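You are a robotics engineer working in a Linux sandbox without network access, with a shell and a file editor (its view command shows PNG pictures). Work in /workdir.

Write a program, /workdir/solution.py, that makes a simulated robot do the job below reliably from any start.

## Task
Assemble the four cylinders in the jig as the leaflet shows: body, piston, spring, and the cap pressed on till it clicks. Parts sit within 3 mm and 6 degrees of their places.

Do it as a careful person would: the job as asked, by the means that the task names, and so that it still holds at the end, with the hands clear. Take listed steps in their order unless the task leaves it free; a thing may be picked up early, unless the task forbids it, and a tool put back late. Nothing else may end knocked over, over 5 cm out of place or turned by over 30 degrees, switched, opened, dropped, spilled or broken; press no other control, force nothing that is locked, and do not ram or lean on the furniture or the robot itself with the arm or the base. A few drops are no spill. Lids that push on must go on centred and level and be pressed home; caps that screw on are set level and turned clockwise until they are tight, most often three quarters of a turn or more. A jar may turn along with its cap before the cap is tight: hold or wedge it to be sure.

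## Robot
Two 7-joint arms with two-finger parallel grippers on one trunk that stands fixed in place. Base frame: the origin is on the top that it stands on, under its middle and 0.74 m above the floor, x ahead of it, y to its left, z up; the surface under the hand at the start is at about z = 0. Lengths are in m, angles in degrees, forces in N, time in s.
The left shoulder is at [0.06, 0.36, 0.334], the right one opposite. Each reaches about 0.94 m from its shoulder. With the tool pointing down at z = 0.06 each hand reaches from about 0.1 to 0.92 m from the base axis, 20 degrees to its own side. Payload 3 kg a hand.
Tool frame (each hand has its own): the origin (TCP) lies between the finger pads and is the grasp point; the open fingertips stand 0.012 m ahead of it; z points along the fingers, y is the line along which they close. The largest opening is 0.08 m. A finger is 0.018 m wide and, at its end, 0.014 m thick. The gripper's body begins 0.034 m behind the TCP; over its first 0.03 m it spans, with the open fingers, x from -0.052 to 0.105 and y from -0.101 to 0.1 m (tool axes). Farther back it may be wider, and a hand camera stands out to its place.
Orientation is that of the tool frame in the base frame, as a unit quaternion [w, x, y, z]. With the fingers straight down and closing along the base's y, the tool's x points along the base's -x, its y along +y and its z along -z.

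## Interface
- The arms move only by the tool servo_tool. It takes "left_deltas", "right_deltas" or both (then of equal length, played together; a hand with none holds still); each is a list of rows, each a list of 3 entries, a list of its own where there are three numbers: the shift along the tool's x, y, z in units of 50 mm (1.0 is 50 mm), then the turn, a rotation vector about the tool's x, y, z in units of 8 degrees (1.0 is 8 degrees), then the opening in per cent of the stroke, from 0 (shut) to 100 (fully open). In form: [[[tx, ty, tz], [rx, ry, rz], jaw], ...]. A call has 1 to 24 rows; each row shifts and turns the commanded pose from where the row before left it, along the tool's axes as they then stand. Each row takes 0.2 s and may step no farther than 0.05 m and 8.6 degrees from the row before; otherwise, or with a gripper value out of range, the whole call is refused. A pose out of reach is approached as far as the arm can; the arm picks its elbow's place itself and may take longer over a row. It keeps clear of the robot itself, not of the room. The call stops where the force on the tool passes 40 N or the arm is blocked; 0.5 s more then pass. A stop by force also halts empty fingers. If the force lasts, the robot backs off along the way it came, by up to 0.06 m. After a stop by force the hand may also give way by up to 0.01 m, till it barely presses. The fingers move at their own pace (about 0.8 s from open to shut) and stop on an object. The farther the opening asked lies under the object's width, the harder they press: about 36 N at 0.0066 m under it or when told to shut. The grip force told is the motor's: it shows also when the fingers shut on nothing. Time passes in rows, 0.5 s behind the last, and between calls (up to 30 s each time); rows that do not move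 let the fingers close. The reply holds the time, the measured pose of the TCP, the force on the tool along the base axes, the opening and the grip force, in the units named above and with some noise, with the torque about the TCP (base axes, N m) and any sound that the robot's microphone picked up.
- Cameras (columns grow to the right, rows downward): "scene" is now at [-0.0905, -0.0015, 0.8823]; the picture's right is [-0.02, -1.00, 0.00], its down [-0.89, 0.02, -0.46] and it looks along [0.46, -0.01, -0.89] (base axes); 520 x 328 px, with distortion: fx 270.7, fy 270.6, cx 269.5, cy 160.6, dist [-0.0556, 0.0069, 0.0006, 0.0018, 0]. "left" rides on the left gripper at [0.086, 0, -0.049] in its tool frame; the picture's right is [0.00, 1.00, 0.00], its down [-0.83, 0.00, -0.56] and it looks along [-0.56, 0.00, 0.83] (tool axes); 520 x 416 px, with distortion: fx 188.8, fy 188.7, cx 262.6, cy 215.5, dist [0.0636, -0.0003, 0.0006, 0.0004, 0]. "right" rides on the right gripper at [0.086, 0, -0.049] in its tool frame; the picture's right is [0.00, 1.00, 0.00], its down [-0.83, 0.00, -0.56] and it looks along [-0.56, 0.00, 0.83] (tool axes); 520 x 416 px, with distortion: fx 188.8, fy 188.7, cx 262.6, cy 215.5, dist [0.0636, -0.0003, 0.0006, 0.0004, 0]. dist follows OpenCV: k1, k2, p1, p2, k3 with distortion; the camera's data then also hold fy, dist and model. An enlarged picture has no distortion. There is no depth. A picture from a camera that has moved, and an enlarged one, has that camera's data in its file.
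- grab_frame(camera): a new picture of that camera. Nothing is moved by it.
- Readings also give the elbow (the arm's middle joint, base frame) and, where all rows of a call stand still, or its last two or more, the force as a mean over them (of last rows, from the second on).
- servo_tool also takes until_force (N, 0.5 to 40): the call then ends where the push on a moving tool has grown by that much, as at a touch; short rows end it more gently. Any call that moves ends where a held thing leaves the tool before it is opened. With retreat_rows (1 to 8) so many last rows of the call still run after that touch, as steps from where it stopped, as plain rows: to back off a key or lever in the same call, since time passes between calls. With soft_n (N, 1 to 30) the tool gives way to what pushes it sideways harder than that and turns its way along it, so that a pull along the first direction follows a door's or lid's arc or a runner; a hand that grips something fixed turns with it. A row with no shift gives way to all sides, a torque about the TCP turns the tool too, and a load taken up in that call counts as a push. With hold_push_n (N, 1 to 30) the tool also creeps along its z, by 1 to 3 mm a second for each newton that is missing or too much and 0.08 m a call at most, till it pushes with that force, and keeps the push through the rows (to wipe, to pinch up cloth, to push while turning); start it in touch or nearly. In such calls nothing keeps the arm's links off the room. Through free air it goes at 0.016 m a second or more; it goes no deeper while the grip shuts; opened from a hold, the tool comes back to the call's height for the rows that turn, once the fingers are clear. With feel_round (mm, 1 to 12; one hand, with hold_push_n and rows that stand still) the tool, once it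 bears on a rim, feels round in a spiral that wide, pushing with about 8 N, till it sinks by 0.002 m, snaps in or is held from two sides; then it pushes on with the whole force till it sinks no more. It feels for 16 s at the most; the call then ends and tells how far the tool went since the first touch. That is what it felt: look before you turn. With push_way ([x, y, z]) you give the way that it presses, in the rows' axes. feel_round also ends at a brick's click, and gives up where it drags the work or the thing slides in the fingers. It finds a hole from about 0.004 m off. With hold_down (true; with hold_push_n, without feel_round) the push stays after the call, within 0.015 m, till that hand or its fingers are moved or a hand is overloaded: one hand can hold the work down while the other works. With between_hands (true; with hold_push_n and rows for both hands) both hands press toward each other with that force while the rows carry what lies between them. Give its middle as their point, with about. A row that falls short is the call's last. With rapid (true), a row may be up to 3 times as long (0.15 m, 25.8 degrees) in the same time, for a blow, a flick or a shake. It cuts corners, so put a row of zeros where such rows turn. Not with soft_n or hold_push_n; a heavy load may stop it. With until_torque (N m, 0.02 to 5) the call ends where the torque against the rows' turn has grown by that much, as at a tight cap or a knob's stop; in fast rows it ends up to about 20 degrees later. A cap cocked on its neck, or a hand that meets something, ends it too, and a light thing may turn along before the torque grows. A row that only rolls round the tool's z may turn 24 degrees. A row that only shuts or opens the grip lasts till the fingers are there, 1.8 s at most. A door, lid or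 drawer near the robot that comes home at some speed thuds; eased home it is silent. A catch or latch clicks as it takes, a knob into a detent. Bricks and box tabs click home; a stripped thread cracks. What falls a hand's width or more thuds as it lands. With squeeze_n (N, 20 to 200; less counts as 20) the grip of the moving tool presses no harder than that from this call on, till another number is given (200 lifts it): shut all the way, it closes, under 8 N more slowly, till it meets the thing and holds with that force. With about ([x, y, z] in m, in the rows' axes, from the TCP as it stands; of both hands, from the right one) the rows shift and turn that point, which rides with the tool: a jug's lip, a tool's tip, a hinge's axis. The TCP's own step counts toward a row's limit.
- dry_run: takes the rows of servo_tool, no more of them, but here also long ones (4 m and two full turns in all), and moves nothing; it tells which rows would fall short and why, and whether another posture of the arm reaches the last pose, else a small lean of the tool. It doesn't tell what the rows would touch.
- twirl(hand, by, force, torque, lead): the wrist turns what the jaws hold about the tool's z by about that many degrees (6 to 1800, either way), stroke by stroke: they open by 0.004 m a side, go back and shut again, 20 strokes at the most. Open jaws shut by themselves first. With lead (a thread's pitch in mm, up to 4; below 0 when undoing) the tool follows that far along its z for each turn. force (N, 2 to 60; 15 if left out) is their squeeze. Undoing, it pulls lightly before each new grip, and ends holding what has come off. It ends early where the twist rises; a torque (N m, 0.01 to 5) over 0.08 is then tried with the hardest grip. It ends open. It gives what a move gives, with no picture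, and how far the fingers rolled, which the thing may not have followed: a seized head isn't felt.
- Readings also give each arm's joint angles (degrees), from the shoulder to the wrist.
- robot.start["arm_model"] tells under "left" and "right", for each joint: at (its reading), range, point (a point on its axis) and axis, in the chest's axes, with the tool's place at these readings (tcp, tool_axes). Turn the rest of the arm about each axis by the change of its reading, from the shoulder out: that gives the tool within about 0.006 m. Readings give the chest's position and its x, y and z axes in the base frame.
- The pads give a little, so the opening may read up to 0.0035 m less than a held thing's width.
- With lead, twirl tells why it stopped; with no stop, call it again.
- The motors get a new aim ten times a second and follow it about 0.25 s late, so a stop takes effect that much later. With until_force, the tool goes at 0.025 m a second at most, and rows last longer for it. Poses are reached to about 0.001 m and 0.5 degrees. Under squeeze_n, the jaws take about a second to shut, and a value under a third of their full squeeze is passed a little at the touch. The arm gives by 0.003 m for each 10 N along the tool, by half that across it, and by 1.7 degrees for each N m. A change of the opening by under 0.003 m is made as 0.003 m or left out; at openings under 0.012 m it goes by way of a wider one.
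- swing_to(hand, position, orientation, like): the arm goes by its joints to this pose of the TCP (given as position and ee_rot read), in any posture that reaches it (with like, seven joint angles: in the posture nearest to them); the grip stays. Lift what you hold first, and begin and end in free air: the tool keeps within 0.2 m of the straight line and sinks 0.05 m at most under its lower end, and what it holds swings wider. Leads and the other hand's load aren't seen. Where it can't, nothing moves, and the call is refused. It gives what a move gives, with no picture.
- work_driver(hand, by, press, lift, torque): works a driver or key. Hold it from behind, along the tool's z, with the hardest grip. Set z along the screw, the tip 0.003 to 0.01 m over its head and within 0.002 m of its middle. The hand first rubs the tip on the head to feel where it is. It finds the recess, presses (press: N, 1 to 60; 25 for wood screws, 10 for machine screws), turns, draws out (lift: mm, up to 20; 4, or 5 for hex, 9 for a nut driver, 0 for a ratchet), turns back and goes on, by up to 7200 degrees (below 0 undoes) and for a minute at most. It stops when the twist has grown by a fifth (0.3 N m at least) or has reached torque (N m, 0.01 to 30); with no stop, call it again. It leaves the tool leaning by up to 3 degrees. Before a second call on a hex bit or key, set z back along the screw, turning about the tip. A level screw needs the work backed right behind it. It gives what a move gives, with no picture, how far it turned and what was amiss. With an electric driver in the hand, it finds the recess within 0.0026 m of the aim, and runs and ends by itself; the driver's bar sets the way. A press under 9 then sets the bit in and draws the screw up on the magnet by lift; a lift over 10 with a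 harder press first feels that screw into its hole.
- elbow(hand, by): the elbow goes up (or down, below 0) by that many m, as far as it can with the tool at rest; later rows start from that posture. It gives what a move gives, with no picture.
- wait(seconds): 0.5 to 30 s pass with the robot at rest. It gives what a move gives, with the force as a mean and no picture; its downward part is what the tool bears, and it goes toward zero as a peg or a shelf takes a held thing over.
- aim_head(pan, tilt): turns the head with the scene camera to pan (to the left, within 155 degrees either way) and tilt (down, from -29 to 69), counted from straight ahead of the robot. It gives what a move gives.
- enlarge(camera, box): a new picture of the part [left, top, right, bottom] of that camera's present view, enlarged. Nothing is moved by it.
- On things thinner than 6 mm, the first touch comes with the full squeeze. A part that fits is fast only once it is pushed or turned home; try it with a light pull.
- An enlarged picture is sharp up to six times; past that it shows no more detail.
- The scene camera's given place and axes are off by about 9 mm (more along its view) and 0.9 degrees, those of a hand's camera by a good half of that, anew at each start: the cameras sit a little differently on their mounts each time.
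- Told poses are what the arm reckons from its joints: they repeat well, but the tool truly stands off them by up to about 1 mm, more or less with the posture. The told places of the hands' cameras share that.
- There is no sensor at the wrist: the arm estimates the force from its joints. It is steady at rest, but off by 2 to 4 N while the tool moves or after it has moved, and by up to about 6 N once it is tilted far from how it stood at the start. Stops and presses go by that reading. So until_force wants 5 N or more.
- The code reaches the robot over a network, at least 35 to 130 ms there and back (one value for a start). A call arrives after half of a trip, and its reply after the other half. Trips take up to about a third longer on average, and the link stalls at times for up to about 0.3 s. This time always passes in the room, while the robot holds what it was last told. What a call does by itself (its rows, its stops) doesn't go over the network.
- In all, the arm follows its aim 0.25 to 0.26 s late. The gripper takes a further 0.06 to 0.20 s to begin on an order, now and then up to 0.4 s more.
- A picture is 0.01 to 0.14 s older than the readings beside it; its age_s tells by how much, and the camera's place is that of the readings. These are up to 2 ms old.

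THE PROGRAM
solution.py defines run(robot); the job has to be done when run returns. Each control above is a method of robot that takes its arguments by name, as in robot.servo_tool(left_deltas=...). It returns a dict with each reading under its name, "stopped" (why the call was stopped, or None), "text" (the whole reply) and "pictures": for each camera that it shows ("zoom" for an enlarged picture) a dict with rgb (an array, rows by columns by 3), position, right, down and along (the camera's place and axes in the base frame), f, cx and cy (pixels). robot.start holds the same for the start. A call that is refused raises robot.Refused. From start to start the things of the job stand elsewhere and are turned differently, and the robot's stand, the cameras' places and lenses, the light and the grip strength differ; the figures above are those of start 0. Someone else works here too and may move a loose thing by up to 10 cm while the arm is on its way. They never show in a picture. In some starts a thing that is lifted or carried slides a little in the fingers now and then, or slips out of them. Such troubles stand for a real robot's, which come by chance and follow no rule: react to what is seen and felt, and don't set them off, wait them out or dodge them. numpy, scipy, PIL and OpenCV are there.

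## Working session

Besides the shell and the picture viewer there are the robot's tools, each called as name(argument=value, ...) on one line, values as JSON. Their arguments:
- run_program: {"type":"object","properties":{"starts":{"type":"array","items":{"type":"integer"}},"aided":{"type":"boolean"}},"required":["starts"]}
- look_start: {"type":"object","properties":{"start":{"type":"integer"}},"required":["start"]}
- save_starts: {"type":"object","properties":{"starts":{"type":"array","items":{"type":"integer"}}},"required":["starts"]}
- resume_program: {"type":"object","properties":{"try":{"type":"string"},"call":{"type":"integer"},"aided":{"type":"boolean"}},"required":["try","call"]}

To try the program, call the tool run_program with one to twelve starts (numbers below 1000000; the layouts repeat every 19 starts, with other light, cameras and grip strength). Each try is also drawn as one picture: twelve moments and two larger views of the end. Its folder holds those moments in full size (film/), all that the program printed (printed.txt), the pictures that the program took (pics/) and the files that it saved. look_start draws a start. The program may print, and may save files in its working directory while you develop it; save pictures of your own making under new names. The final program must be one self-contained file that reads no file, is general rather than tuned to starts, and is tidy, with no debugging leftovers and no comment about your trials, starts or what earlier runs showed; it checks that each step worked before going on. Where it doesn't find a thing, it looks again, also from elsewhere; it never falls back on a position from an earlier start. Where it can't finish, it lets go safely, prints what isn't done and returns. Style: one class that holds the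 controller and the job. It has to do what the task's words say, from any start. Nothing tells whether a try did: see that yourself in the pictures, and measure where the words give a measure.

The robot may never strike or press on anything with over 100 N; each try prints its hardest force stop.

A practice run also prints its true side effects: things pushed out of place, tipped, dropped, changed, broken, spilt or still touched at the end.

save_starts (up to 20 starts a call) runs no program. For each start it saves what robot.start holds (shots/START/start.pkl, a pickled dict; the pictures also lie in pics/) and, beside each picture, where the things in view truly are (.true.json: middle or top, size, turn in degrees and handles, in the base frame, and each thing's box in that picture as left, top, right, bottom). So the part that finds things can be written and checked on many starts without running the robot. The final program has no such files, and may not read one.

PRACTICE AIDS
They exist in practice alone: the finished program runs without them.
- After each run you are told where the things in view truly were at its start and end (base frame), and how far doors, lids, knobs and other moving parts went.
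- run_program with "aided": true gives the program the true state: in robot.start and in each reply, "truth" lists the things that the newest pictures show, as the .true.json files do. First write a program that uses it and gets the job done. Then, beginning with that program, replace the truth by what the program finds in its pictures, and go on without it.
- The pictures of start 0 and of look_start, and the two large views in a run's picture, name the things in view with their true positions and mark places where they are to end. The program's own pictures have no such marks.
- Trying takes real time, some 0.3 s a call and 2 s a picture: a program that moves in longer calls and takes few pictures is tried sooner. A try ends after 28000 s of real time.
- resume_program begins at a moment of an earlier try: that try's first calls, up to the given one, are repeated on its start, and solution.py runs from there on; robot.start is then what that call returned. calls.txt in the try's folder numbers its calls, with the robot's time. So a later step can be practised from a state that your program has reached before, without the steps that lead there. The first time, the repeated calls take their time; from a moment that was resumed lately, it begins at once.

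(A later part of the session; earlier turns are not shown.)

View /workdir/v/a.png

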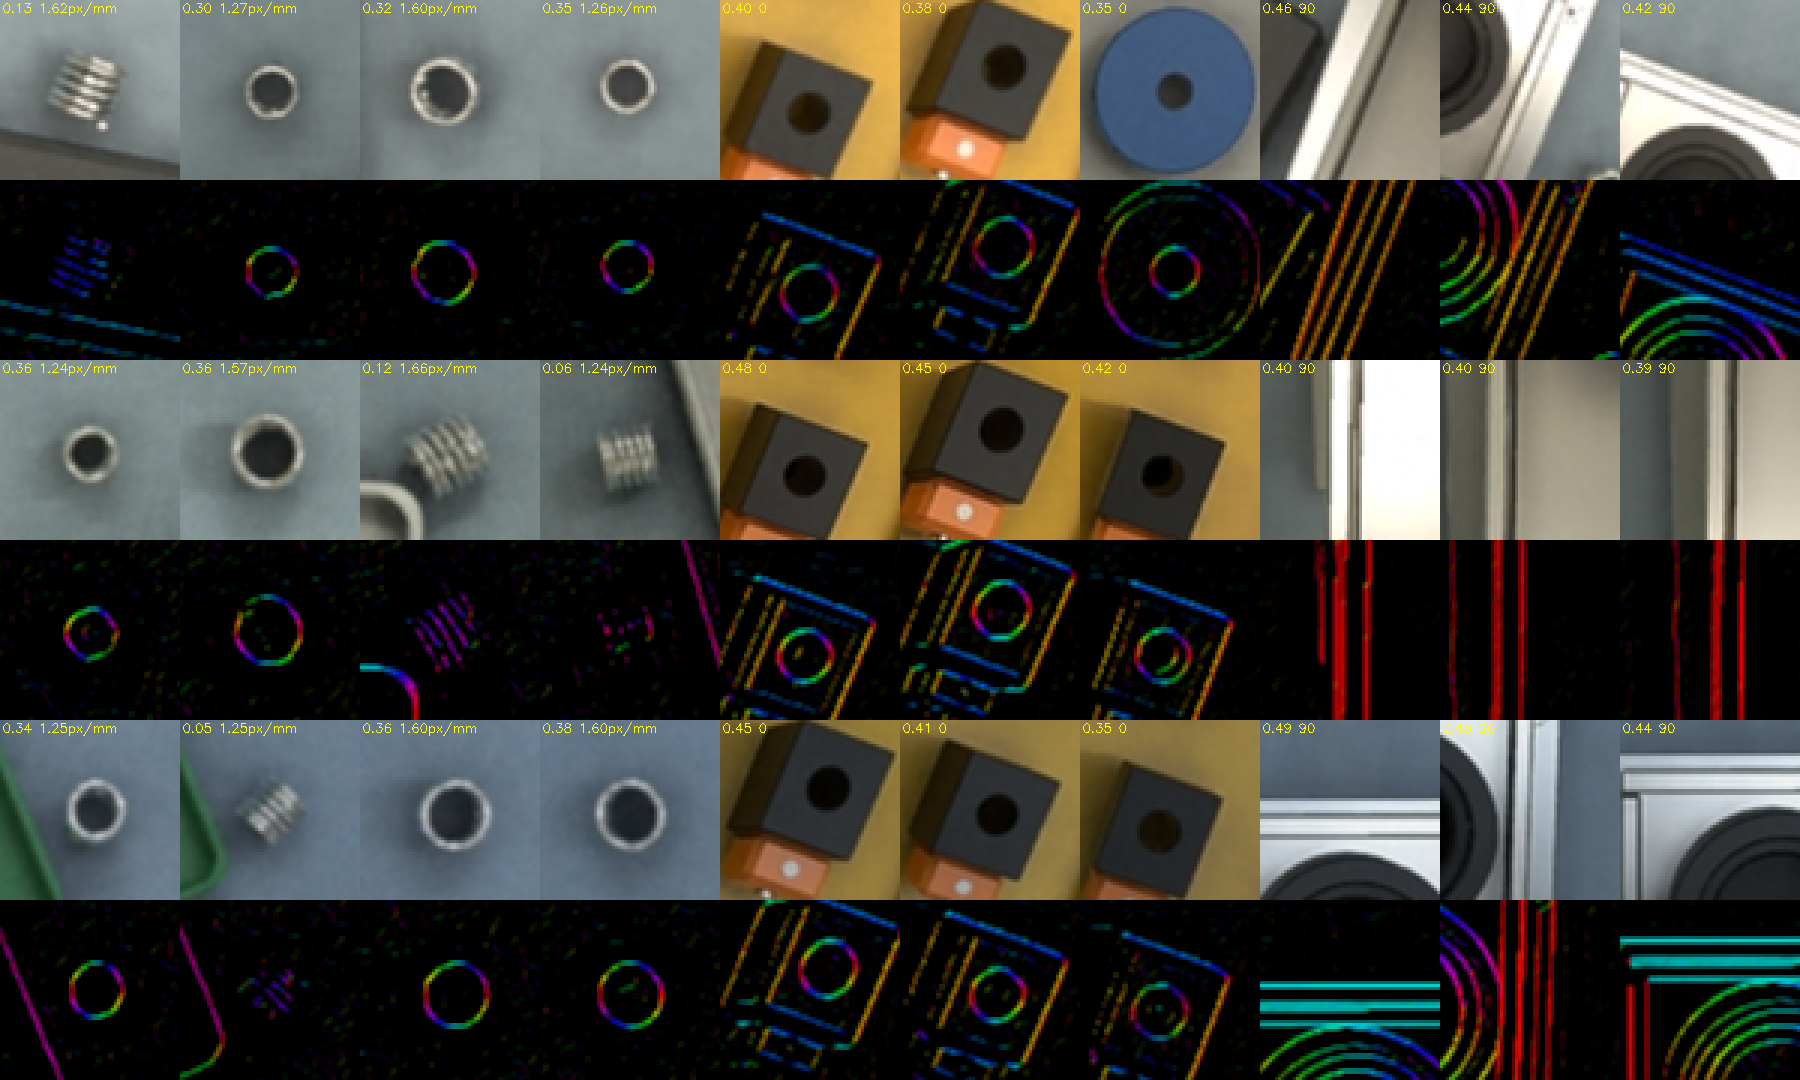

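```bash
cd /workdir; ls; wc -l src/* dev/*; cat build.sh; cat src/00_head.py src/10_geom.py
```

```text
__pycache__
ba.py
build.sh
cache
cache.py
cam.py
core.py
dev
dl.py
kin.py
mont.py
pics
runs
seat.py
shots
solution.py
src
start0
t1.py
t10.py
t11.py
t12.py
t13.py
t14.py
t15.py
t2.py
t3.py
t4.py
t5.py
t6.py
t7.py
t8.py
t9.py
v
xlib.py
   73 src/00_head.py
  193 src/10_geom.py
   80 src/12_map.py
  176 src/14_shapes.py
   33 src/15_fit.py
  144 src/20_motion.py
  103 src/30_travel.py
   55 src/40_calib.py
   40 dev/log.py
   97 dev/manip1.py
   42 dev/survey1.py
   31 dev/survey2.py
 1067 total
#!/bin/bash
cd /workdir; cat src/*.py > core.py
if [ -n "$1" ]; then cat core.py dev/log.py dev/$1.py > solution.py; else cp core.py solution.py; fi
python3 -m py_compile solution.py
"""Assembles four pneumatic cylinders in their jig: bodies, pistons, springs, caps."""
import functools
import itertools
from types import SimpleNamespace

import cv2
import numpy as np
from scipy import ndimage
from scipy.optimize import least_squares, minimize
from scipy.spatial.transform import Rotation

HANDS = ("left", "right")
UP = np.array([0.0, 0.0, 1.0])
STROKE = 0.08
CAMERA_ON_TOOL = np.array([0.086, 0.0, -0.049])
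CAMERA_AXES = Rotation.from_euler("YZ", [-34.21, 90], degrees=True).as_matrix()

# Directions in colour space; the cameras draw brightness more sharply than hue.
YELLOW = np.array([0.0, 1.0, -1.0])
GREY = np.array([0.3, 0.59, 0.11], np.float32)
EDGE_COLOURS = np.array([GREY, [0.15, -0.15, 0], [-0.075, -0.075, 0.15]]).T

# The jig, in the frame of its label strip: x toward the seats, y along their row.
STRIP_HEIGHT = 0.014
SEAT_PITCH = 0.068
SEAT_BEHIND_STRIP = 0.0365
STRIP_SIZE = (0.016, 0.250)
LABEL_SIZE = (0.011, 0.032)

# Sections of the round things as (radius, height) in mm, counterclockwise.
BODY_OUTSIDE = [(0, 0), (20, 0.3), (20, 24.4), (19.4, 25), (15.7, 25), (14.85, 24.2)]
ROD = [(4, 4.6), (4, 36), (2.75, 39), (0, 39)]
SECTIONS = {
    "narrow body": BODY_OUTSIDE + [(14.85, 22), (12.7, 22), (11.85, 20.5), (11.85, 3), (0, 3)],
    "wide body": BODY_OUTSIDE + [(14.85, 3), (0, 3)],
    "small piston": [(0, 0), (11.5, 0.3), (11.5, 4.6)] + ROD,
    "large piston": [(0, 0), (14.5, 0.3), (14.5, 4.6)] + ROD,
    "spring": [(6.7, 0.75 + 2.5 * k) for k in range(6)] + [(5.7, 13.25 - 2.5 * k) for k in range(6)],
    "cap": [(4.5, 0), (14.6, 0), (14.6, 2), (20, 2), (20, 11.4), (19.3, 12), (4.5, 12)],
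    "seat": [(25.5, 0), (25.5, 5), (22.8, 5), (20.7, 3), (20.7, 0)]}

# The parts: section, colour, a spot on the face that shows it (radius, height), the height where the
# fingertips end, the width there, and the tilts at which it can lie.
PARTS = {
    "black body": ("narrow body", "black", (0.0175, 0.025), 0.015, 0.040, (90, 180)),
    "red body": ("wide body", "red", (0.0175, 0.025), 0.015, 0.040, (90, 180)),
    "silver body": ("wide body", "silver", (0.0175, 0.025), 0.015, 0.040, (90, 180)),
    "silver piston": ("small piston", "silver", (0.008, 0.0046), 0.025, 0.008, (103,)),
    "black piston": ("large piston", "black", (0.010, 0.0046), 0.025, 0.008, (108,)),
    "spring": ("spring", "silver", (0.0062, 0.0135), 0.0015, 0.014, (90,)),
    "cap": ("cap", "blue", (0.012, 0.012), 0.004, 0.040, (180,))}

# Room (degrees) that each joint should keep from the ends of its range.
JOINT_ROOM = np.radians([20, 15, 20, 9, 18, 15, 25])
JOINT_LEAST_ROOM = np.radians([8, 8, 8, 3, 6, 6, 8])

# Views of the label strip for calibrating a hand camera: roll, tilt, distance and shift of the aim.
CALIBRATION_STANDS = [(0, 30, 0.2, (0, -0.08)), (0, 20, 0.17, (0, 0.09)), (-60, 0, 0.14, (0.04, 0.05)),
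                      (0, -10, 0.11, (0.04, 0)), (60, 0, 0.14, (0.02, -0.04)), (120, 0, 0.14, (0, 0.04))]

# The map of heights: its corner, its cells' size and number.
MAP_CORNER, MAP_CELL, MAP_SHAPE = np.array([-0.4, -1.1]), 0.0025, (600, 880)
FOOT_RADIUS = 0.113
STATION_HALF_WIDTH = 0.6
TRAY_FLOOR, TRAY_RIM, TALLEST = 0.004, 0.011, 0.27

# The hand as boxes (low and high corner) in the tool frame: body, side block, camera, wrist.
HAND_BOXES = [((-0.022, -0.102, -0.12), (0.022, 0.102, -0.034)), ((-0.053, -0.016, -0.085), (-0.02, 0.016, -0.043)),
              ((0.07, -0.013, -0.082), (0.106, 0.013, -0.047)), ((-0.045, -0.045, -0.22), (0.045, 0.045, -0.105))]


class Trouble(Exception):
    """A step that could not be done."""


def unit(vector):
    return vector / np.maximum(np.linalg.norm(vector, axis=-1, keepdims=True), 1e-12)


def turned(rotvec):
    return cv2.Rodrigues(np.asarray(rotvec, float))[0]


def turn_between(first, second):
    """The rotation vector, in the first's axes, that leads to the second orientation."""
    return Rotation.from_matrix(first.T @ second).as_rotvec()


def wrapped(angle):
    return (angle + np.pi) % (2 * np.pi) - np.pi


def heading(degrees):
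    return np.array([np.cos(np.radians(degrees)), np.sin(np.radians(degrees)), 0.0])


def azimuth(vector):
    return np.degrees(np.arctan2(vector[1], vector[0]))


def tool_axes(yaw, tilt=0.0):
    """Fingers down with the camera looking toward yaw; a tilt above 0 raises the camera's side."""
    return turned(UP * np.radians(yaw)) @ np.diag([-1.0, 1.0, -1.0]) @ turned([0, np.radians(tilt), 0])


def make_view(picture, mount=np.zeros(6)):
    """A picture with its camera model; mount is the camera's true place in its told frame."""
    u, _, vt = np.linalg.svd(np.array([picture["right"], picture["down"], picture["along"]], float).T)
    view = SimpleNamespace(
        rgb=np.asarray(picture["rgb"], np.float32), told_axes=u @ vt,
        told_place=np.array(picture["position"], float),
        focal=np.array([picture["f"], picture.get("fy", picture["f"])], float),
        centre=np.array([picture["cx"], picture["cy"]], float),
        dist=np.array(picture.get("dist", np.zeros(5)), float), fields={}, screens=[])
    view.smooth = cv2.GaussianBlur(view.rgb, (0, 0), 0.7)
    return remount(view, mount)


def remount(view, mount):
    view.axes = view.told_axes @ turned(mount[3:])
    view.place = view.told_place + view.told_axes @ mount[:3]
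    return view


def project(view, points):
    local = (np.asarray(points) - view.place) @ view.axes
    depth = np.maximum(local[..., 2], 1e-4)
    x, y = np.clip(local[..., 0] / depth, -2.2, 2.2), np.clip(local[..., 1] / depth, -2.2, 2.2)
    k1, k2, p1, p2, k3 = view.dist
    r2 = x * x + y * y
    gain = 1 + r2 * (k1 + r2 * (k2 + r2 * k3))
    lens = [x * gain + 2 * p1 * x * y + p2 * (r2 + 2 * x * x), y * gain + p1 * (r2 + 2 * y * y) + 2 * p2 * x * y]
    return np.stack(lens, -1) * view.focal + view.centre


def in_picture(view, pixels, border=2):
    height, width = view.rgb.shape[:2]
    return np.all((pixels >= border) & (pixels <= np.array([width, height]) - 1 - border), -1)


def sample(image, pixels):
    pixels = pixels.astype(np.float32)
    return cv2.remap(image, pixels[..., 0], pixels[..., 1], cv2.INTER_LINEAR, borderMode=cv2.BORDER_REPLICATE)


def level_grid(low, high, z, step):
    x, y = np.meshgrid(np.arange(low[0], high[0], step), np.arange(low[1], high[1], step), indexing="ij")
    return np.stack([x, y, np.full_like(x, z)], -1)


def seek_edges(view, points, tangents, reach, colour=None):
    """The strongest step across each model edge, in any colour or toward the given one: pixel, normal, strength."""
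    pixels = project(view, points)
    along = unit(project(view, points + 1e-4 * tangents) - pixels)
    normals = np.stack([-along[:, 1], along[:, 0]], 1)
    offsets = np.arange(-reach - 1.5, reach + 1.6, 0.5)
    profile = sample(view.smooth, pixels[:, None] + offsets[None, :, None] * normals[:, None])
    step = profile[:, 2:] - profile[:, :-2]
    step = np.linalg.norm(step @ EDGE_COLOURS, axis=2) if colour is None else np.maximum(step @ colour, 0)
    before, here, after, offsets = step[:, :-2], step[:, 1:-1], step[:, 2:], offsets[2:-2]
    peaks = np.where((here >= before) & (here > after), here, 0)
    best = np.argmax(peaks * np.exp(-0.5 * (offsets / reach) ** 2), 1)
    a, b, c, strength = (values[np.arange(len(points)), best] for values in (before, here, after, peaks))
    shift = offsets[best] + 0.25 * np.clip((a - c) / np.minimum(a - 2 * b + c, -1e-6), -1, 1)
    return pixels + shift[:, None] * normals, normals, strength * in_picture(view, pixels, 4)


def edge_misses(view, points, found):
    pixels, normals, strength = found
    return np.sum((project(view, points) - pixels) * normals, 1)[strength > 0]


def label_middles():
    return np.array([[0.0, (1.5 - k) * SEAT_PITCH, 0.0] for k in range(4)])


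def strip_edges():
    """Points and tangents along the outlines of the strip and its labels, with yellow on the same side of all."""
    points, tangents = [], []
    for middle, size, count, way in [(np.zeros(3), STRIP_SIZE, 30, -1)] + [(m, LABEL_SIZE, 10, 1) for m in label_middles()]:
        for side in (-1, 1):
            points += [middle + [side * size[0] / 2, t * size[1], 0] for t in np.linspace(-0.4, 0.4, count)]
            points += [middle + [t * size[0], side * size[1] / 2, 0] for t in np.linspace(-0.3, 0.3, 8)]
            tangents += [[0.0, side * way, 0.0]] * count + [[-side * way, 0.0, 0.0]] * 8
    return np.array(points), np.array(tangents)


def on_jig(jig, points):
    """Jig-frame points in the base frame; jig is the strip's x, y, z and turn."""
    return np.asarray(points) @ turned(UP * jig[3]).T + jig[:3]


def match_strip(view, low, high, turns, step):
    """The best pose of the yellow strip between two corners of the bench, and its score."""
    grid = level_grid(np.array(low) - 0.14, np.array(high) + 0.14, STRIP_HEIGHT, step)
    pixels = project(view, grid)
    red, green, blue = np.moveaxis(sample(view.smooth, pixels) + 8, -1, 0)
    yellow = (np.clip((np.minimum(red, 1.3 * green) - blue) / red, 0, 1) * in_picture(view, pixels)).astype(np.float32)
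    half = int(0.14 / step)
    around = np.stack(np.meshgrid(*[np.arange(-half, half + 1) * step] * 2, indexing="ij"), -1)
    best = (-1.0, None)
    for turn in turns:
        across, along = np.moveaxis(around @ turned(UP * turn)[:2, :2], -1, 0)
        strip = (abs(across) < STRIP_SIZE[0] / 2) & (abs(along) < STRIP_SIZE[1] / 2)
        labels = (abs(across) < LABEL_SIZE[0] / 2) & (abs(along % SEAT_PITCH - SEAT_PITCH / 2) < LABEL_SIZE[1] / 2)
        plain = strip & ~labels
        rest = (abs(across) < STRIP_SIZE[0]) & (abs(along) < STRIP_SIZE[1] / 2 + 0.008) & ~plain
        scores = cv2.matchTemplate(yellow, np.float32(plain / plain.sum() - rest / rest.sum()), cv2.TM_CCORR)
        row, column = np.unravel_index(np.argmax(scores), scores.shape)
        if scores[row, column] > best[0]:
            best = (scores[row, column], np.append(grid[row + half, column + half], turn))
    return best


def between(start, end, step, turn_step):
    """Evenly spaced poses after start, up to end, at most step (m) and turn_step (degrees) apart."""
    shift, turn = end[0] - start[0], turn_between(start[1], end[1])
    count = int(np.ceil(max(np.linalg.norm(shift) / step, np.degrees(np.linalg.norm(turn)) / turn_step, 1)))
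    return [(start[0] + shift * k / count, start[1] @ turned(turn * k / count)) for k in range(1, count + 1)]


def box_skin(low, high, step):
    """Points on the faces of a box."""
    counts = np.ceil((np.array(high) - low) / step).astype(int) + 1
    cells = np.indices(counts).reshape(3, -1).T
    cells = cells[((cells == 0) | (cells == counts - 1)).any(1)]
    return low + cells / (counts - 1) * (np.array(high) - low)


def finger_skin(opening):
    """Points on both fingers in the tool frame."""
    half = opening / 2
    finger = np.vstack([box_skin((-0.009, half, -0.008), (0.009, half + 0.014, 0.012), 0.004),
                        box_skin((-0.011, half + 0.006, -0.034), (0.011, half + 0.024, -0.016), 0.006)])
    return np.vstack([finger, finger * [1, -1, 1]])


def map_cells(points):
    cells = np.clip(np.rint((points[..., :2] - MAP_CORNER) / MAP_CELL).astype(int), 0, np.array(MAP_SHAPE) - 1)
    return cells[..., 0], cells[..., 1]


def map_places():
    return np.dstack([MAP_CORNER + np.moveaxis(np.indices(MAP_SHAPE), 0, -1) * MAP_CELL, np.zeros(MAP_SHAPE)])


def with_slopes(heights):
    """Heights with a steep skirt around them, so that room beside a thing counts as room above it."""
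    rings = heights.astype(np.float32)
    sloped = rings.copy()
    for k in range(1, 7):
        shape = cv2.MORPH_CROSS if k % 2 else cv2.MORPH_RECT
        rings = cv2.dilate(rings, cv2.getStructuringElement(shape, (3, 3)))
        sloped = np.maximum(sloped, np.minimum(rings - 2 * k * MAP_CELL, rings * (1 - (k / 7) ** 2)))
    return sloped


def box_around(view, points):
    """The part of a picture that shows these points, no smaller than is sharp when enlarged."""
    size = np.array(view.rgb.shape[1::-1])
    pixels = project(view, points).reshape(-1, 2)
    low, high = np.clip(pixels.min(0), 0, size), np.clip(pixels.max(0), 0, size)
    span = np.maximum(high - low, 0.6 * (high - low).max())
    span = np.minimum(np.maximum(span, size / 6), size)
    low = np.clip((low + high - span) / 2, 0, size - span)
    return np.r_[low, low + span]
```

```bash
cd /workdir; cat src/12_map.py src/14_shapes.py
```

```text
def hue(rgb):
    red, green, blue = np.moveaxis(np.log(rgb + 6), -1, 0)
    return np.stack([blue - red, green - (red + blue) / 2], -1)


def beside_hand(view, pixels):
    """Which pixels of a hand camera's whole picture the open hand leaves free."""
    column, row = np.moveaxis((pixels - view.centre) / view.focal, -1, 0)
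    return in_picture(view, pixels) & ((row < 0.25) | ((abs(column) < 0.33) & (row < 0.84)))


def bench_hue(views, jig):
    """The hue of the bare bench, taken in front of the jig."""
    grid = on_jig(jig, level_grid((-0.1, -0.12), (-0.03, 0.12), -jig[2], 0.01))
    hues = [sample(hue(view.smooth), project(view, grid))[beside_hand(view, project(view, grid))] for view in views]
    return np.median(np.vstack(hues), 0)


def bare_cells(view, usual):
    """The map's cells that a view shows as bare bench, and those that it covers at all."""
    hues = hue(cv2.GaussianBlur(view.rgb, (0, 0), 1.0))
    for _ in range(3):
        alike = hues[np.linalg.norm(hues - usual, axis=2) < 0.07]
        usual = alike.mean(0) if len(alike) else usual
    bare = np.linalg.norm((hues - usual) / [0.1, 0.06], axis=2) < 1
    bare &= (view.smooth.max(2) < 250) & (view.smooth.min(2) > 25)
    bare = cv2.morphologyEx(np.float32(bare), cv2.MORPH_OPEN, np.ones((3, 3)))
    pixels = project(view, map_places())
    return (sample(bare, pixels) > 0.5) & in_picture(view, pixels), beside_hand(view, pixels)


def edge_heights(views, cells, covered, edge, outward):
    """How high things stand along their outlines, by how much of the bench they hide from each view."""
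    steps = np.arange(1, 80) * MAP_CELL
    heights = np.zeros((len(views), len(edge)))
    for height, view, (bare, shown) in zip(heights, views, cells):
        away = (edge - view.place) * [1, 1, 0]
        distance = np.linalg.norm(away, axis=1)
        line = map_cells(edge[:, None] + unit(away)[:, None] * steps[:, None])
        first = np.argmax(bare[line], 1)
        hidden = np.arange(len(steps)) <= first[:, None]
        telling = (abs(distance / view.place[2] - 1) < 0.6) & (np.sum(unit(away)[:, :2] * outward, 1) > 0.5)
        telling &= (shown[line] | ~hidden).all(1) & ((covered[line] & hidden).sum(1) < 3)
        height[:] = telling * view.place[2] * first * MAP_CELL / (distance + steps[first])
    return np.sort(heights, 0)[-2]


def survey_heights(views, hues):
    """The heights of what stands on the bench: flat things as trays, tall ones roofed by a plane, wide ones as boards."""
    cells = [bare_cells(view, usual) for view, usual in zip(views, hues)]
    patches = ndimage.label(np.sum([bare for bare, _ in cells], 0) >= 3)[0]
    covered = (patches == 0) | (np.bincount(patches.ravel())[patches] < 400)
    depth = ndimage.distance_transform_edt(covered) * MAP_CELL
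    heights = np.where(depth > 0.0075, TRAY_FLOOR, TRAY_RIM) * covered
    outline = covered & (depth < 1.5 * MAP_CELL)
    outward = -unit(np.stack(np.gradient(ndimage.gaussian_filter(covered * 1.0, 3)), -1)[outline])
    places, rims = map_places() + UP, np.zeros(MAP_SHAPE)
    rims[outline] = edge_heights(views, cells, covered, map_places()[outline], outward)
    cores, count = ndimage.label(depth > 0.027)
    distance, nearest = ndimage.distance_transform_edt(cores == 0, return_indices=True)
    things = cores[tuple(nearest)] * (covered & (distance * MAP_CELL < 0.04))
    ahead = places[..., 0] - np.maximum.accumulate(np.where(covered, -1, places[..., 0]))
    for thing in (things == k for k in range(1, count + 1)):
        tall = thing & (rims > 0.045)
        if depth[thing].max() > 0.11:
            heights[thing] = np.minimum(0.01 + 2.7 * ahead[thing], TALLEST)
        elif tall.sum() >= 20:
            roof = least_squares(lambda plane: places[tall] @ plane - rims[tall], np.zeros(3), loss="cauchy", f_scale=0.005).x
            heights[thing] = np.clip(1.12 * places[thing] @ roof, 0.04, TALLEST)
    return heights


def fenced(heights, jig):
    """Heights with the station's sides and the head's post as walls; the robot's own stand is left free."""
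    x, y, _ = np.moveaxis(map_places(), -1, 0)
    heights = np.where((x < 0.05) | (np.hypot(x - 0.06, abs(y) - 0.36) < FOOT_RADIUS + 0.01), 0, heights)
    walls = (abs(y - jig[1]) > STATION_HALF_WIDTH) & (abs(y) > 0.525) | (np.hypot(x + 0.04, y) < 0.07)
    return np.where(walls, 2.0, heights)


@functools.cache
def shape_of(section):
    """A round thing's corners in m, and a raster (0.1 mm) of its inside by radius and height."""
    corners = np.array(SECTIONS[section], float)
    inside = cv2.fillPoly(np.zeros((600, 300), np.uint8), [np.int32(np.rint(corners * 10) + [0, 10])], 1)
    return corners / 1000, cv2.erode(inside, np.ones((5, 5))) > 0


def is_inside(thing, points):
    height = (points - thing.place) @ thing.axis
    radius = np.linalg.norm(points - thing.place - height[..., None] * thing.axis, axis=-1)
    return shape_of(thing.section)[1][np.clip(height * 1e4 + 10, 0, 599).astype(int), np.clip(radius * 1e4, 0, 299).astype(int)]


def is_hidden(things, points, eye):
    rays = points[:, None] + unit(eye - points)[:, None] * np.geomspace(0.0005, 0.06, 48)[:, None]
    return np.any([np.zeros(len(points), bool)] + [is_inside(thing, rays).any(1) for thing in things], 0)


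def make_thing(name, place, axis=UP):
    """A part, or a seat, by the middle of its foot and its axis."""
    section, colour, face, tips, width, tilts = PARTS.get(name, (name,) + (None,) * 5)
    return SimpleNamespace(name=name, section=section, colour=colour, face=face, tips=tips, width=width, tilts=tilts,
                           height=round(shape_of(section)[0][:, 1].max(), 3), place=np.array(place, float), axis=unit(axis))


def middle_of(thing):
    return thing.place + thing.axis * thing.height / 2


def lowest(thing):
    radius, height = shape_of(thing.section)[0].T
    return thing.place[2] + np.min(height * thing.axis[2] - radius * np.hypot(*thing.axis[:2]))


def resting(name, spot, tilt=0, yaw=0):
    """A part that stands or lies with its middle over a spot."""
    thing = make_thing(name, np.zeros(3), UP * np.cos(np.radians(tilt)) + heading(yaw) * np.sin(np.radians(tilt)))
    thing.place = spot - middle_of(thing) * [1, 1, 0] - UP * lowest(thing)
    return thing


def spokes(axis, toward, count):
    """Evenly spread directions across an axis, the first as near to the given one as can be."""
    first = unit(np.cross(np.cross(axis, toward + [1e-5, 2e-5, 0]), axis))
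    angles = np.arange(count)[:, None] * 2 * np.pi / count
    return np.cos(angles) * first + np.sin(angles) * np.cross(axis, first)


def outline(things, eye, step=0.002):
    """Points and tangents on the edges and sides of things, as far as they can be seen from the eye."""
    points, tangents = [], []
    for thing in things:
        corners, toward = shape_of(thing.section)[0], eye - middle_of(thing)
        for (radius, height), (next_radius, next_height) in zip(corners, np.roll(corners, -1, 0)):
            ring = spokes(thing.axis, toward, 4 * int(np.ceil(radius / step * (3 if thing.name == "spring" else 1.5))))
            points.append(thing.place + height * thing.axis + radius * ring)
            tangents.append(np.cross(thing.axis, ring))
            front, side = spokes(thing.axis, toward, 4)[:2]
            if radius == next_radius and next_height > height + 0.003 and toward @ front > radius:
                heights = np.arange(height + step / 2, next_height, step / 2)[:, None]
                cosine = radius / (toward @ front)
                for sine in np.sqrt(1 - cosine ** 2) * np.array([-1, 1]):
                    points.append(thing.place + heights * thing.axis + radius * (cosine * front + sine * side))
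                    tangents.append(np.tile(thing.axis, (len(heights), 1)))
    points, tangents = np.vstack(points), np.vstack(tangents)
    seen = ~is_hidden(things, points, eye)
    return points[seen], tangents[seen]


def slopes(image, blur):
    down, right = np.gradient(cv2.GaussianBlur(image, (0, 0), blur), axis=(0, 1))
    return down, right


def edge_field(rgb, blur):
    """A picture's sharp steps: the doubled angle of their normal, as a vector that nears length 1 with contrast."""
    levels = np.log(rgb + 15) @ EDGE_COLOURS.astype(np.float32)
    down, right = slopes(levels, blur)
    steep, broad = (np.sqrt(np.sum(np.square(pair), (0, 3))) for pair in ((down, right), slopes(levels, 3 * blur + 1)))
    contrast = np.maximum(steep - broad, 0)[..., None] * (3.5 * blur + 1)
    return unit(np.stack([np.sum(right ** 2 - down ** 2, 2), np.sum(2 * right * down, 2)], -1)) * contrast / (contrast + 0.08)


def wire_field(rgb, blur):
    """A picture's thin bright lines, in the same form."""
    down, right = slopes(np.log(rgb @ GREY + 15), blur)
    (yy, xy), xx = np.gradient(down), np.gradient(right, axis=1)
    across, width = np.stack([yy - xx, -2 * xy], -1), np.hypot(blur, 0.8)
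    crest = np.minimum(np.linalg.norm(across, axis=-1), -xx - yy)
    contrast = np.maximum(crest * width ** 2 - np.hypot(down, right) * width, 0)[..., None]
    return unit(across) * contrast / (contrast + 0.025)


def field_of(view, thing, spread):
    """The kind of lines that a thing shows in a view, widened by so many m at its distance."""
    scale = view.focal[0] / max((middle_of(thing) - view.place) @ view.axes[:, 2], 0.03)
    lines, blur, spread = (wire_field, 0.0004, max(spread, 0.0008)) if thing.name == "spring" else (edge_field, 0.0001, spread)
    key = (lines, round(max(blur * scale, 0.6), 1), round(max(spread * scale, 0.3), 1))
    if key[:2] not in view.fields:
        view.fields[key[:2]] = np.float32(lines(view.rgb, key[1]))
    if key not in view.fields:
        field = cv2.GaussianBlur(view.fields[key[:2]], (0, 0), key[2]) * np.hypot(1, key[2] / np.hypot(key[1], 0.5))
        view.fields[key] = np.float32(field / np.maximum(np.linalg.norm(field, axis=2, keepdims=True), 1))
    return view.fields[key]


def pattern_of(view, things):
    """The points of things' outline that a view shows, and weights that rate a field there from 0 to 1."""
    points, tangents = outline(things, view.place)
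    pixels = project(view, points)
    used = in_picture(view, pixels) & ~is_hidden(view.screens, points, view.place)
    along, across = unit(project(view, points + 1e-4 * tangents) - pixels)[used].T
    return points[used], np.stack([across ** 2 - along ** 2, -2 * along * across], -1) / max(used.sum(), len(used) / 2, 1)


def match_map(view, things, reach, step):
    """How well each thing fits a view when shifted over a level square: the shifts, and a map of scores for each."""
    first = things[0]
    middle = first.place + first.axis * first.face[1] if first.axis[2] > 0.7 else middle_of(first)
    half, count = int(0.045 / step), int(reach / step)
    offsets = np.arange(-count - half, count + half + 1) * step
    shifts = np.stack(np.broadcast_arrays(offsets[None, :], offsets[:, None], 0), -1)
    pixels = project(view, middle + shifts)
    field = sample(field_of(view, first, 0.6 * step), pixels) * in_picture(view, pixels)[..., None]
    maps = []
    for thing in things:
        points, weights = pattern_of(view, [thing])
        rays = points - view.place
        on_level = view.place + rays * (middle[2] - view.place[2]) / np.minimum(rays[:, 2:], -1e-3)
        cells = np.clip(np.rint((on_level - middle)[:, :2] / step).astype(int) + half, 0, 2 * half)
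        pattern = np.zeros((2 * half + 1, 2 * half + 1, 2), np.float32)
        np.add.at(pattern, (cells[:, 1], cells[:, 0]), weights)
        maps.append(cv2.matchTemplate(field, pattern, cv2.TM_CCORR))
    return shifts[half:-half, half:-half], np.array(maps)


def scorer(views, things, spread):
    """A function of a shift and a turn of things that tells how well their outline then fits each view."""
    pivot = middle_of(things[0])
    patterns = [(view, field_of(view, things[0], spread), *pattern_of(view, things)) for view in views]

    def scores(shift=np.zeros(3), turn=np.zeros(3)):
        rotation = turned(turn).T
        return np.array([np.sum(sample(field, project(view, (points - pivot) @ rotation + pivot + shift)[None]) * weights)
                         if len(points) else 0.0 for view, field, points, weights in patterns])
    return scores


def moved(things, shift, turn=np.zeros(3)):
    pivot, rotation = middle_of(things[0]), turned(turn)
    return [make_thing(thing.name, pivot + shift + rotation @ (thing.place - pivot), rotation @ thing.axis) for thing in things]


def refine(views, things, ways, blurs=(0.001, 0.0004, 0.00015)):
    """Things moved as one to where they fit the views best; ways are the shifts and turns (six numbers) open to them."""
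    for blur in blurs:
        scores = scorer(views, things, blur)
        start = np.vstack([np.zeros(len(ways)), np.eye(len(ways))]) * blur
        best = minimize(lambda x: -scores(*np.split(x @ ways, 2)).sum(), start[0], method="Nelder-Mead",
                        options=dict(initial_simplex=start, xatol=blur / 10, fatol=1.0, maxfev=60 * len(ways))).x
        things = moved(things, *np.split(best @ ways, 2))
    return things


def colour_of(views, thing):
    """The colour of a part, as the median over its face, or over its side if it lies."""
    corners, colours = shape_of(thing.section)[0], []
    radius, height = thing.face if thing.axis[2] > 0.7 else corners[np.argmax(corners[:, 0])] + [0, 0.002]
    points = thing.place + height * thing.axis + radius * spokes(thing.axis, UP, 48)
    for view in views:
        pixels = project(view, points)
        colours.append(sample(view.smooth, pixels[None])[0][in_picture(view, pixels) & ~is_hidden([thing], points, view.place)])
    return np.median(np.vstack(colours + [np.zeros((1, 3))]), 0)
```

```bash
cd /workdir; cat src/15_fit.py src/20_motion.py
```

```text
def fit_mount(views, rough):
    """A camera's true mount and the jig's pose that explain the label strip's edges in all views."""
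    points, tangents = strip_edges()
    on_label = (abs(points[:, 0]) < 0.007) & (abs(points[:, 1]) < 0.12)

    def seek(view, jig, reach, colour, used):
        pixels, normals, strength = seek_edges(view, on_jig(jig, points), tangents @ turned(UP * jig[3]).T, reach, colour)
        return pixels, normals, strength * used * (strength > 0.25 * np.percentile(strength, 80))

    seen = []
    for view in views:
        remount(view, np.zeros(6))
        turns = rough[3] + np.radians(np.arange(-6, 7, 2))
        score, jig = match_strip(view, rough[:2] - 0.05, rough[:2] + 0.05, turns, 0.0015)
        if score > 0.1:
            for reach in (10, 5, 2):
                found = seek(view, jig, reach, YELLOW, True)
                jig = least_squares(lambda pose: edge_misses(view, on_jig(pose, points), found), jig,
                                    loss="soft_l1", x_scale=0.001).x
            seen.append((view, seek(view, jig, 1.5, None, on_label)))
    if len(seen) < 4:
        raise Trouble("the jig's label strip was not seen often enough")

    def misses(values):
        edges = on_jig(np.insert(values[6:], 2, STRIP_HEIGHT), points)
        return np.concatenate([edge_misses(remount(view, values[:6]), edges, found) for view, found in seen])

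    values = least_squares(misses, np.r_[np.zeros(6), rough[[0, 1, 3]]], loss="soft_l1", f_scale=0.5, x_scale=0.001).x
    if np.percentile(abs(misses(values)), 80) > 1.0:
        raise Trouble("the views of the label strip do not agree")
    return values[:6], np.insert(values[6:], 2, STRIP_HEIGHT)


class Assembler:
    """Holds the controller for both arms and the job."""

    def __init__(self, robot):
        self.robot = robot
        self.state = robot.start
        self.jaw = {hand: 100.0 for hand in HANDS}
        self.mount = {camera: np.zeros(6) for camera in HANDS + ("scene",)}
        self.jig = {}
        self.load = {hand: np.zeros((0, 3)) for hand in HANDS}
        self.hand_skin = np.vstack([box_skin(low, high, 0.008) for low, high in HAND_BOXES])
        self.heights = np.zeros(MAP_SHAPE, np.float32)
        self.lens = {camera: make_view(robot.start["pictures"][camera]) for camera in self.mount}
        self.arm = {}
        for hand in HANDS:
            model, chest = robot.start["arm_model"][hand], np.array(robot.start["chest position"])
            self.arm[hand] = SimpleNamespace(
                at=np.radians(model["at"]), range=np.radians(model["range"]), axes=unit(np.array(model["axis"])),
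                points=np.array(model["point"]) + chest, tcp=np.array(model["tcp"]) + chest,
                tool=Rotation.from_matrix(np.array(model["tool_axes"]).T).as_matrix())

    # ---------------------------------------------------------------- kinematics

    def pose(self, hand):
        w, x, y, z = self.state[f"{hand}_ee_rot"]
        return np.array(self.state[f"{hand}_position"], float), Rotation.from_quat([x, y, z, w]).as_matrix()

    def joints(self, hand):
        return np.radians(self.state[f"{hand}_joint angles"])

    def shoulder(self, hand):
        return self.arm[hand].points[0]

    def outward(self, hand, point):
        """The level vector from a hand's shoulder to a point."""
        return (np.asarray(point) - self.shoulder(hand)) * [1, 1, 0]

    def chain(self, hand, joints):
        """The tool's place and axes, and each joint's point and axis, at these joint angles."""
        arm = self.arm[hand]
        turn, shift, points, axes = np.eye(3), np.zeros(3), [], []
        for point, axis, angle in zip(arm.points, arm.axes, joints - arm.at):
            points.append(turn @ point + shift)
            axes.append(turn @ axis)
            step = turned(axes[-1] * angle)
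            turn, shift = step @ turn, step @ (shift - points[-1]) + points[-1]
        return turn @ arm.tcp + shift, turn @ arm.tool, np.array(points), np.array(axes)

    def overrun(self, hand, joints, room):
        low, high = self.arm[hand].range.T
        return joints - np.clip(joints, low + room, high - room)

    def solve(self, hand, place, axes, joints):
        """The joint angles nearest to the given ones for a tool pose, or None."""
        for _ in range(20):
            tcp, tool, points, spins = self.chain(hand, joints)
            error = np.r_[place - tcp, 0.3 * tool @ turn_between(tool, axes)]
            if np.linalg.norm(error) < 5e-4:
                return joints
            slope = np.vstack([np.cross(spins, tcp - points).T, 0.3 * spins.T])
            joints = joints + np.linalg.solve(slope.T @ slope + 2e-5 * np.eye(7), slope.T @ error)
        return None

    def strain(self, hand, joints):
        """How awkward postures are: near joint ends, with the elbow swung out or the wrist flipped."""
        over = self.overrun(hand, joints, JOINT_ROOM) / JOINT_ROOM
        strain = 4 * np.sum(over ** 2, -1) + 1.5 * joints[..., 2] ** 2 + 0.1 * joints[..., 4] ** 2
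        return np.where(self.overrun(hand, joints, JOINT_LEAST_ROOM).any(-1), np.inf, strain)

    def postures(self, hand, place, axes):
        """The easiest posture of each kind for a tool pose, as (strain, joints), from a scan of the last joint."""
        tcp, _, points, spins = self.chain(hand, np.zeros(7))
        upper, fore, wrist_to_tcp = points[3] - points[0], points[4] - points[3], tcp - points[4]
        signs = np.round(spins.sum(1))
        q7 = np.tile(np.arange(*self.arm[hand].range[6], 0.03), 2) * signs[6]
        sixth = Rotation.from_matrix(axes) * Rotation.from_euler("z", -q7[:, None])
        back = sixth.inv().apply(points[0] - place + sixth.apply(wrist_to_tcp))
        bend = (np.sum(back ** 2, 1) - upper @ upper - fore @ fore) / (2 * np.linalg.norm(upper) * np.linalg.norm(fore))
        q4 = np.arctan2(upper[0], upper[2]) - np.arctan2(fore[0], fore[2]) + np.arccos(np.clip(bend, -1, 1))
        fourth_back = -Rotation.from_euler("y", -q4[:, None]).apply(upper) - fore
        sine = -back[:, 1] / fourth_back[:, 0]
        q5 = np.arcsin(np.clip(sine, -1, 1))
        q5 = np.where(np.arange(len(q5)) < len(q5) // 2, q5, wrapped(np.pi - q5))
        q6 = wrapped(np.arctan2(fourth_back[:, 0] * np.cos(q5), fourth_back[:, 2]) - np.arctan2(back[:, 0], back[:, 2]))
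        third = (sixth * Rotation.from_euler("YZY", -np.c_[q6, q5, q4])).as_matrix()
        q3 = np.arctan(-third[:, 2, 1] / (third[:, 2, 0] + 1e-12))
        second = third @ Rotation.from_euler("z", -q3[:, None]).as_matrix()
        q1, q2 = np.arctan2(-second[:, 0, 1], second[:, 1, 1]), np.arctan2(-second[:, 2, 0], second[:, 2, 2])
        joints = np.c_[q1, q2, q3, q4, q5, q6, q7] * signs
        strain = np.where((abs(bend) < 0.97) & (abs(sine) < 1), self.strain(hand, joints), np.inf)
        kinds = np.digitize(joints[:, 4], np.radians([-70, 70]))
        best = [np.argmin(np.where(kinds == kind, strain, np.inf)) for kind in np.unique(kinds[np.isfinite(strain)])]
        return [(float(strain[k]), joints[k]) for k in sorted(best, key=lambda k: strain[k])]

    def follow(self, hand, joints, poses):
        """The postures along straight tool moves through these poses, or None where a joint runs out."""
        start, path = self.chain(hand, joints)[:2], [joints]
        for end in poses:
            for place, axes in between(start, end, 0.04, 15):
                joints = self.solve(hand, place, axes, joints)
                if joints is None or self.overrun(hand, joints, JOINT_LEAST_ROOM * 0.7).any():
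                    return None
                path.append(joints)
            start = end
        return path

    # ---------------------------------------------------------------- motion

    def rows(self, hand, poses, step):
        rows, last = [], self.pose(hand)
        for end in poses:
            for place, axes in between(last, end, step, 8):
                shift, turn = last[1].T @ (place - last[0]), np.degrees(turn_between(last[1], axes))
                rows.append([(shift / 0.05).tolist(), (turn / 8).tolist(), self.jaw[hand]])
                last = (place, axes)
        return rows

    def servo(self, hand, rows, **options):
        """Plays rows; tells whether they all ran."""
        for first in range(0, len(rows), 24):
            self.state = self.robot.servo_tool(**{f"{hand}_deltas": rows[first:first + 24]}, **options)
            if self.state["stopped"] or "out of reach" in self.state["text"]:
                return False
        return True

    def glide(self, hand, place, axes=None, step=0.03, **options):
        axes = self.pose(hand)[1] if axes is None else axes
        return self.servo(hand, self.rows(hand, [(np.asarray(place, float), axes)], step), **options)

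    def swing(self, hand, place, axes, joints):
        x, y, z, w = Rotation.from_matrix(axes).as_quat()
        try:
            self.state = self.robot.swing_to(hand=hand, position=[float(v) for v in place],
                                             orientation=[w, x, y, z], like=np.degrees(joints).tolist())
        except self.robot.Refused:
            return False
        return not self.state["stopped"]

    def set_jaw(self, hand, opening, **options):
        self.jaw[hand] = float(np.clip(opening / STROKE, 0, 1) * 100)
        self.servo(hand, [[[0, 0, 0], [0, 0, 0], self.jaw[hand]]] * 3, **options)
        return self.state[f"{hand}_opening"]
```

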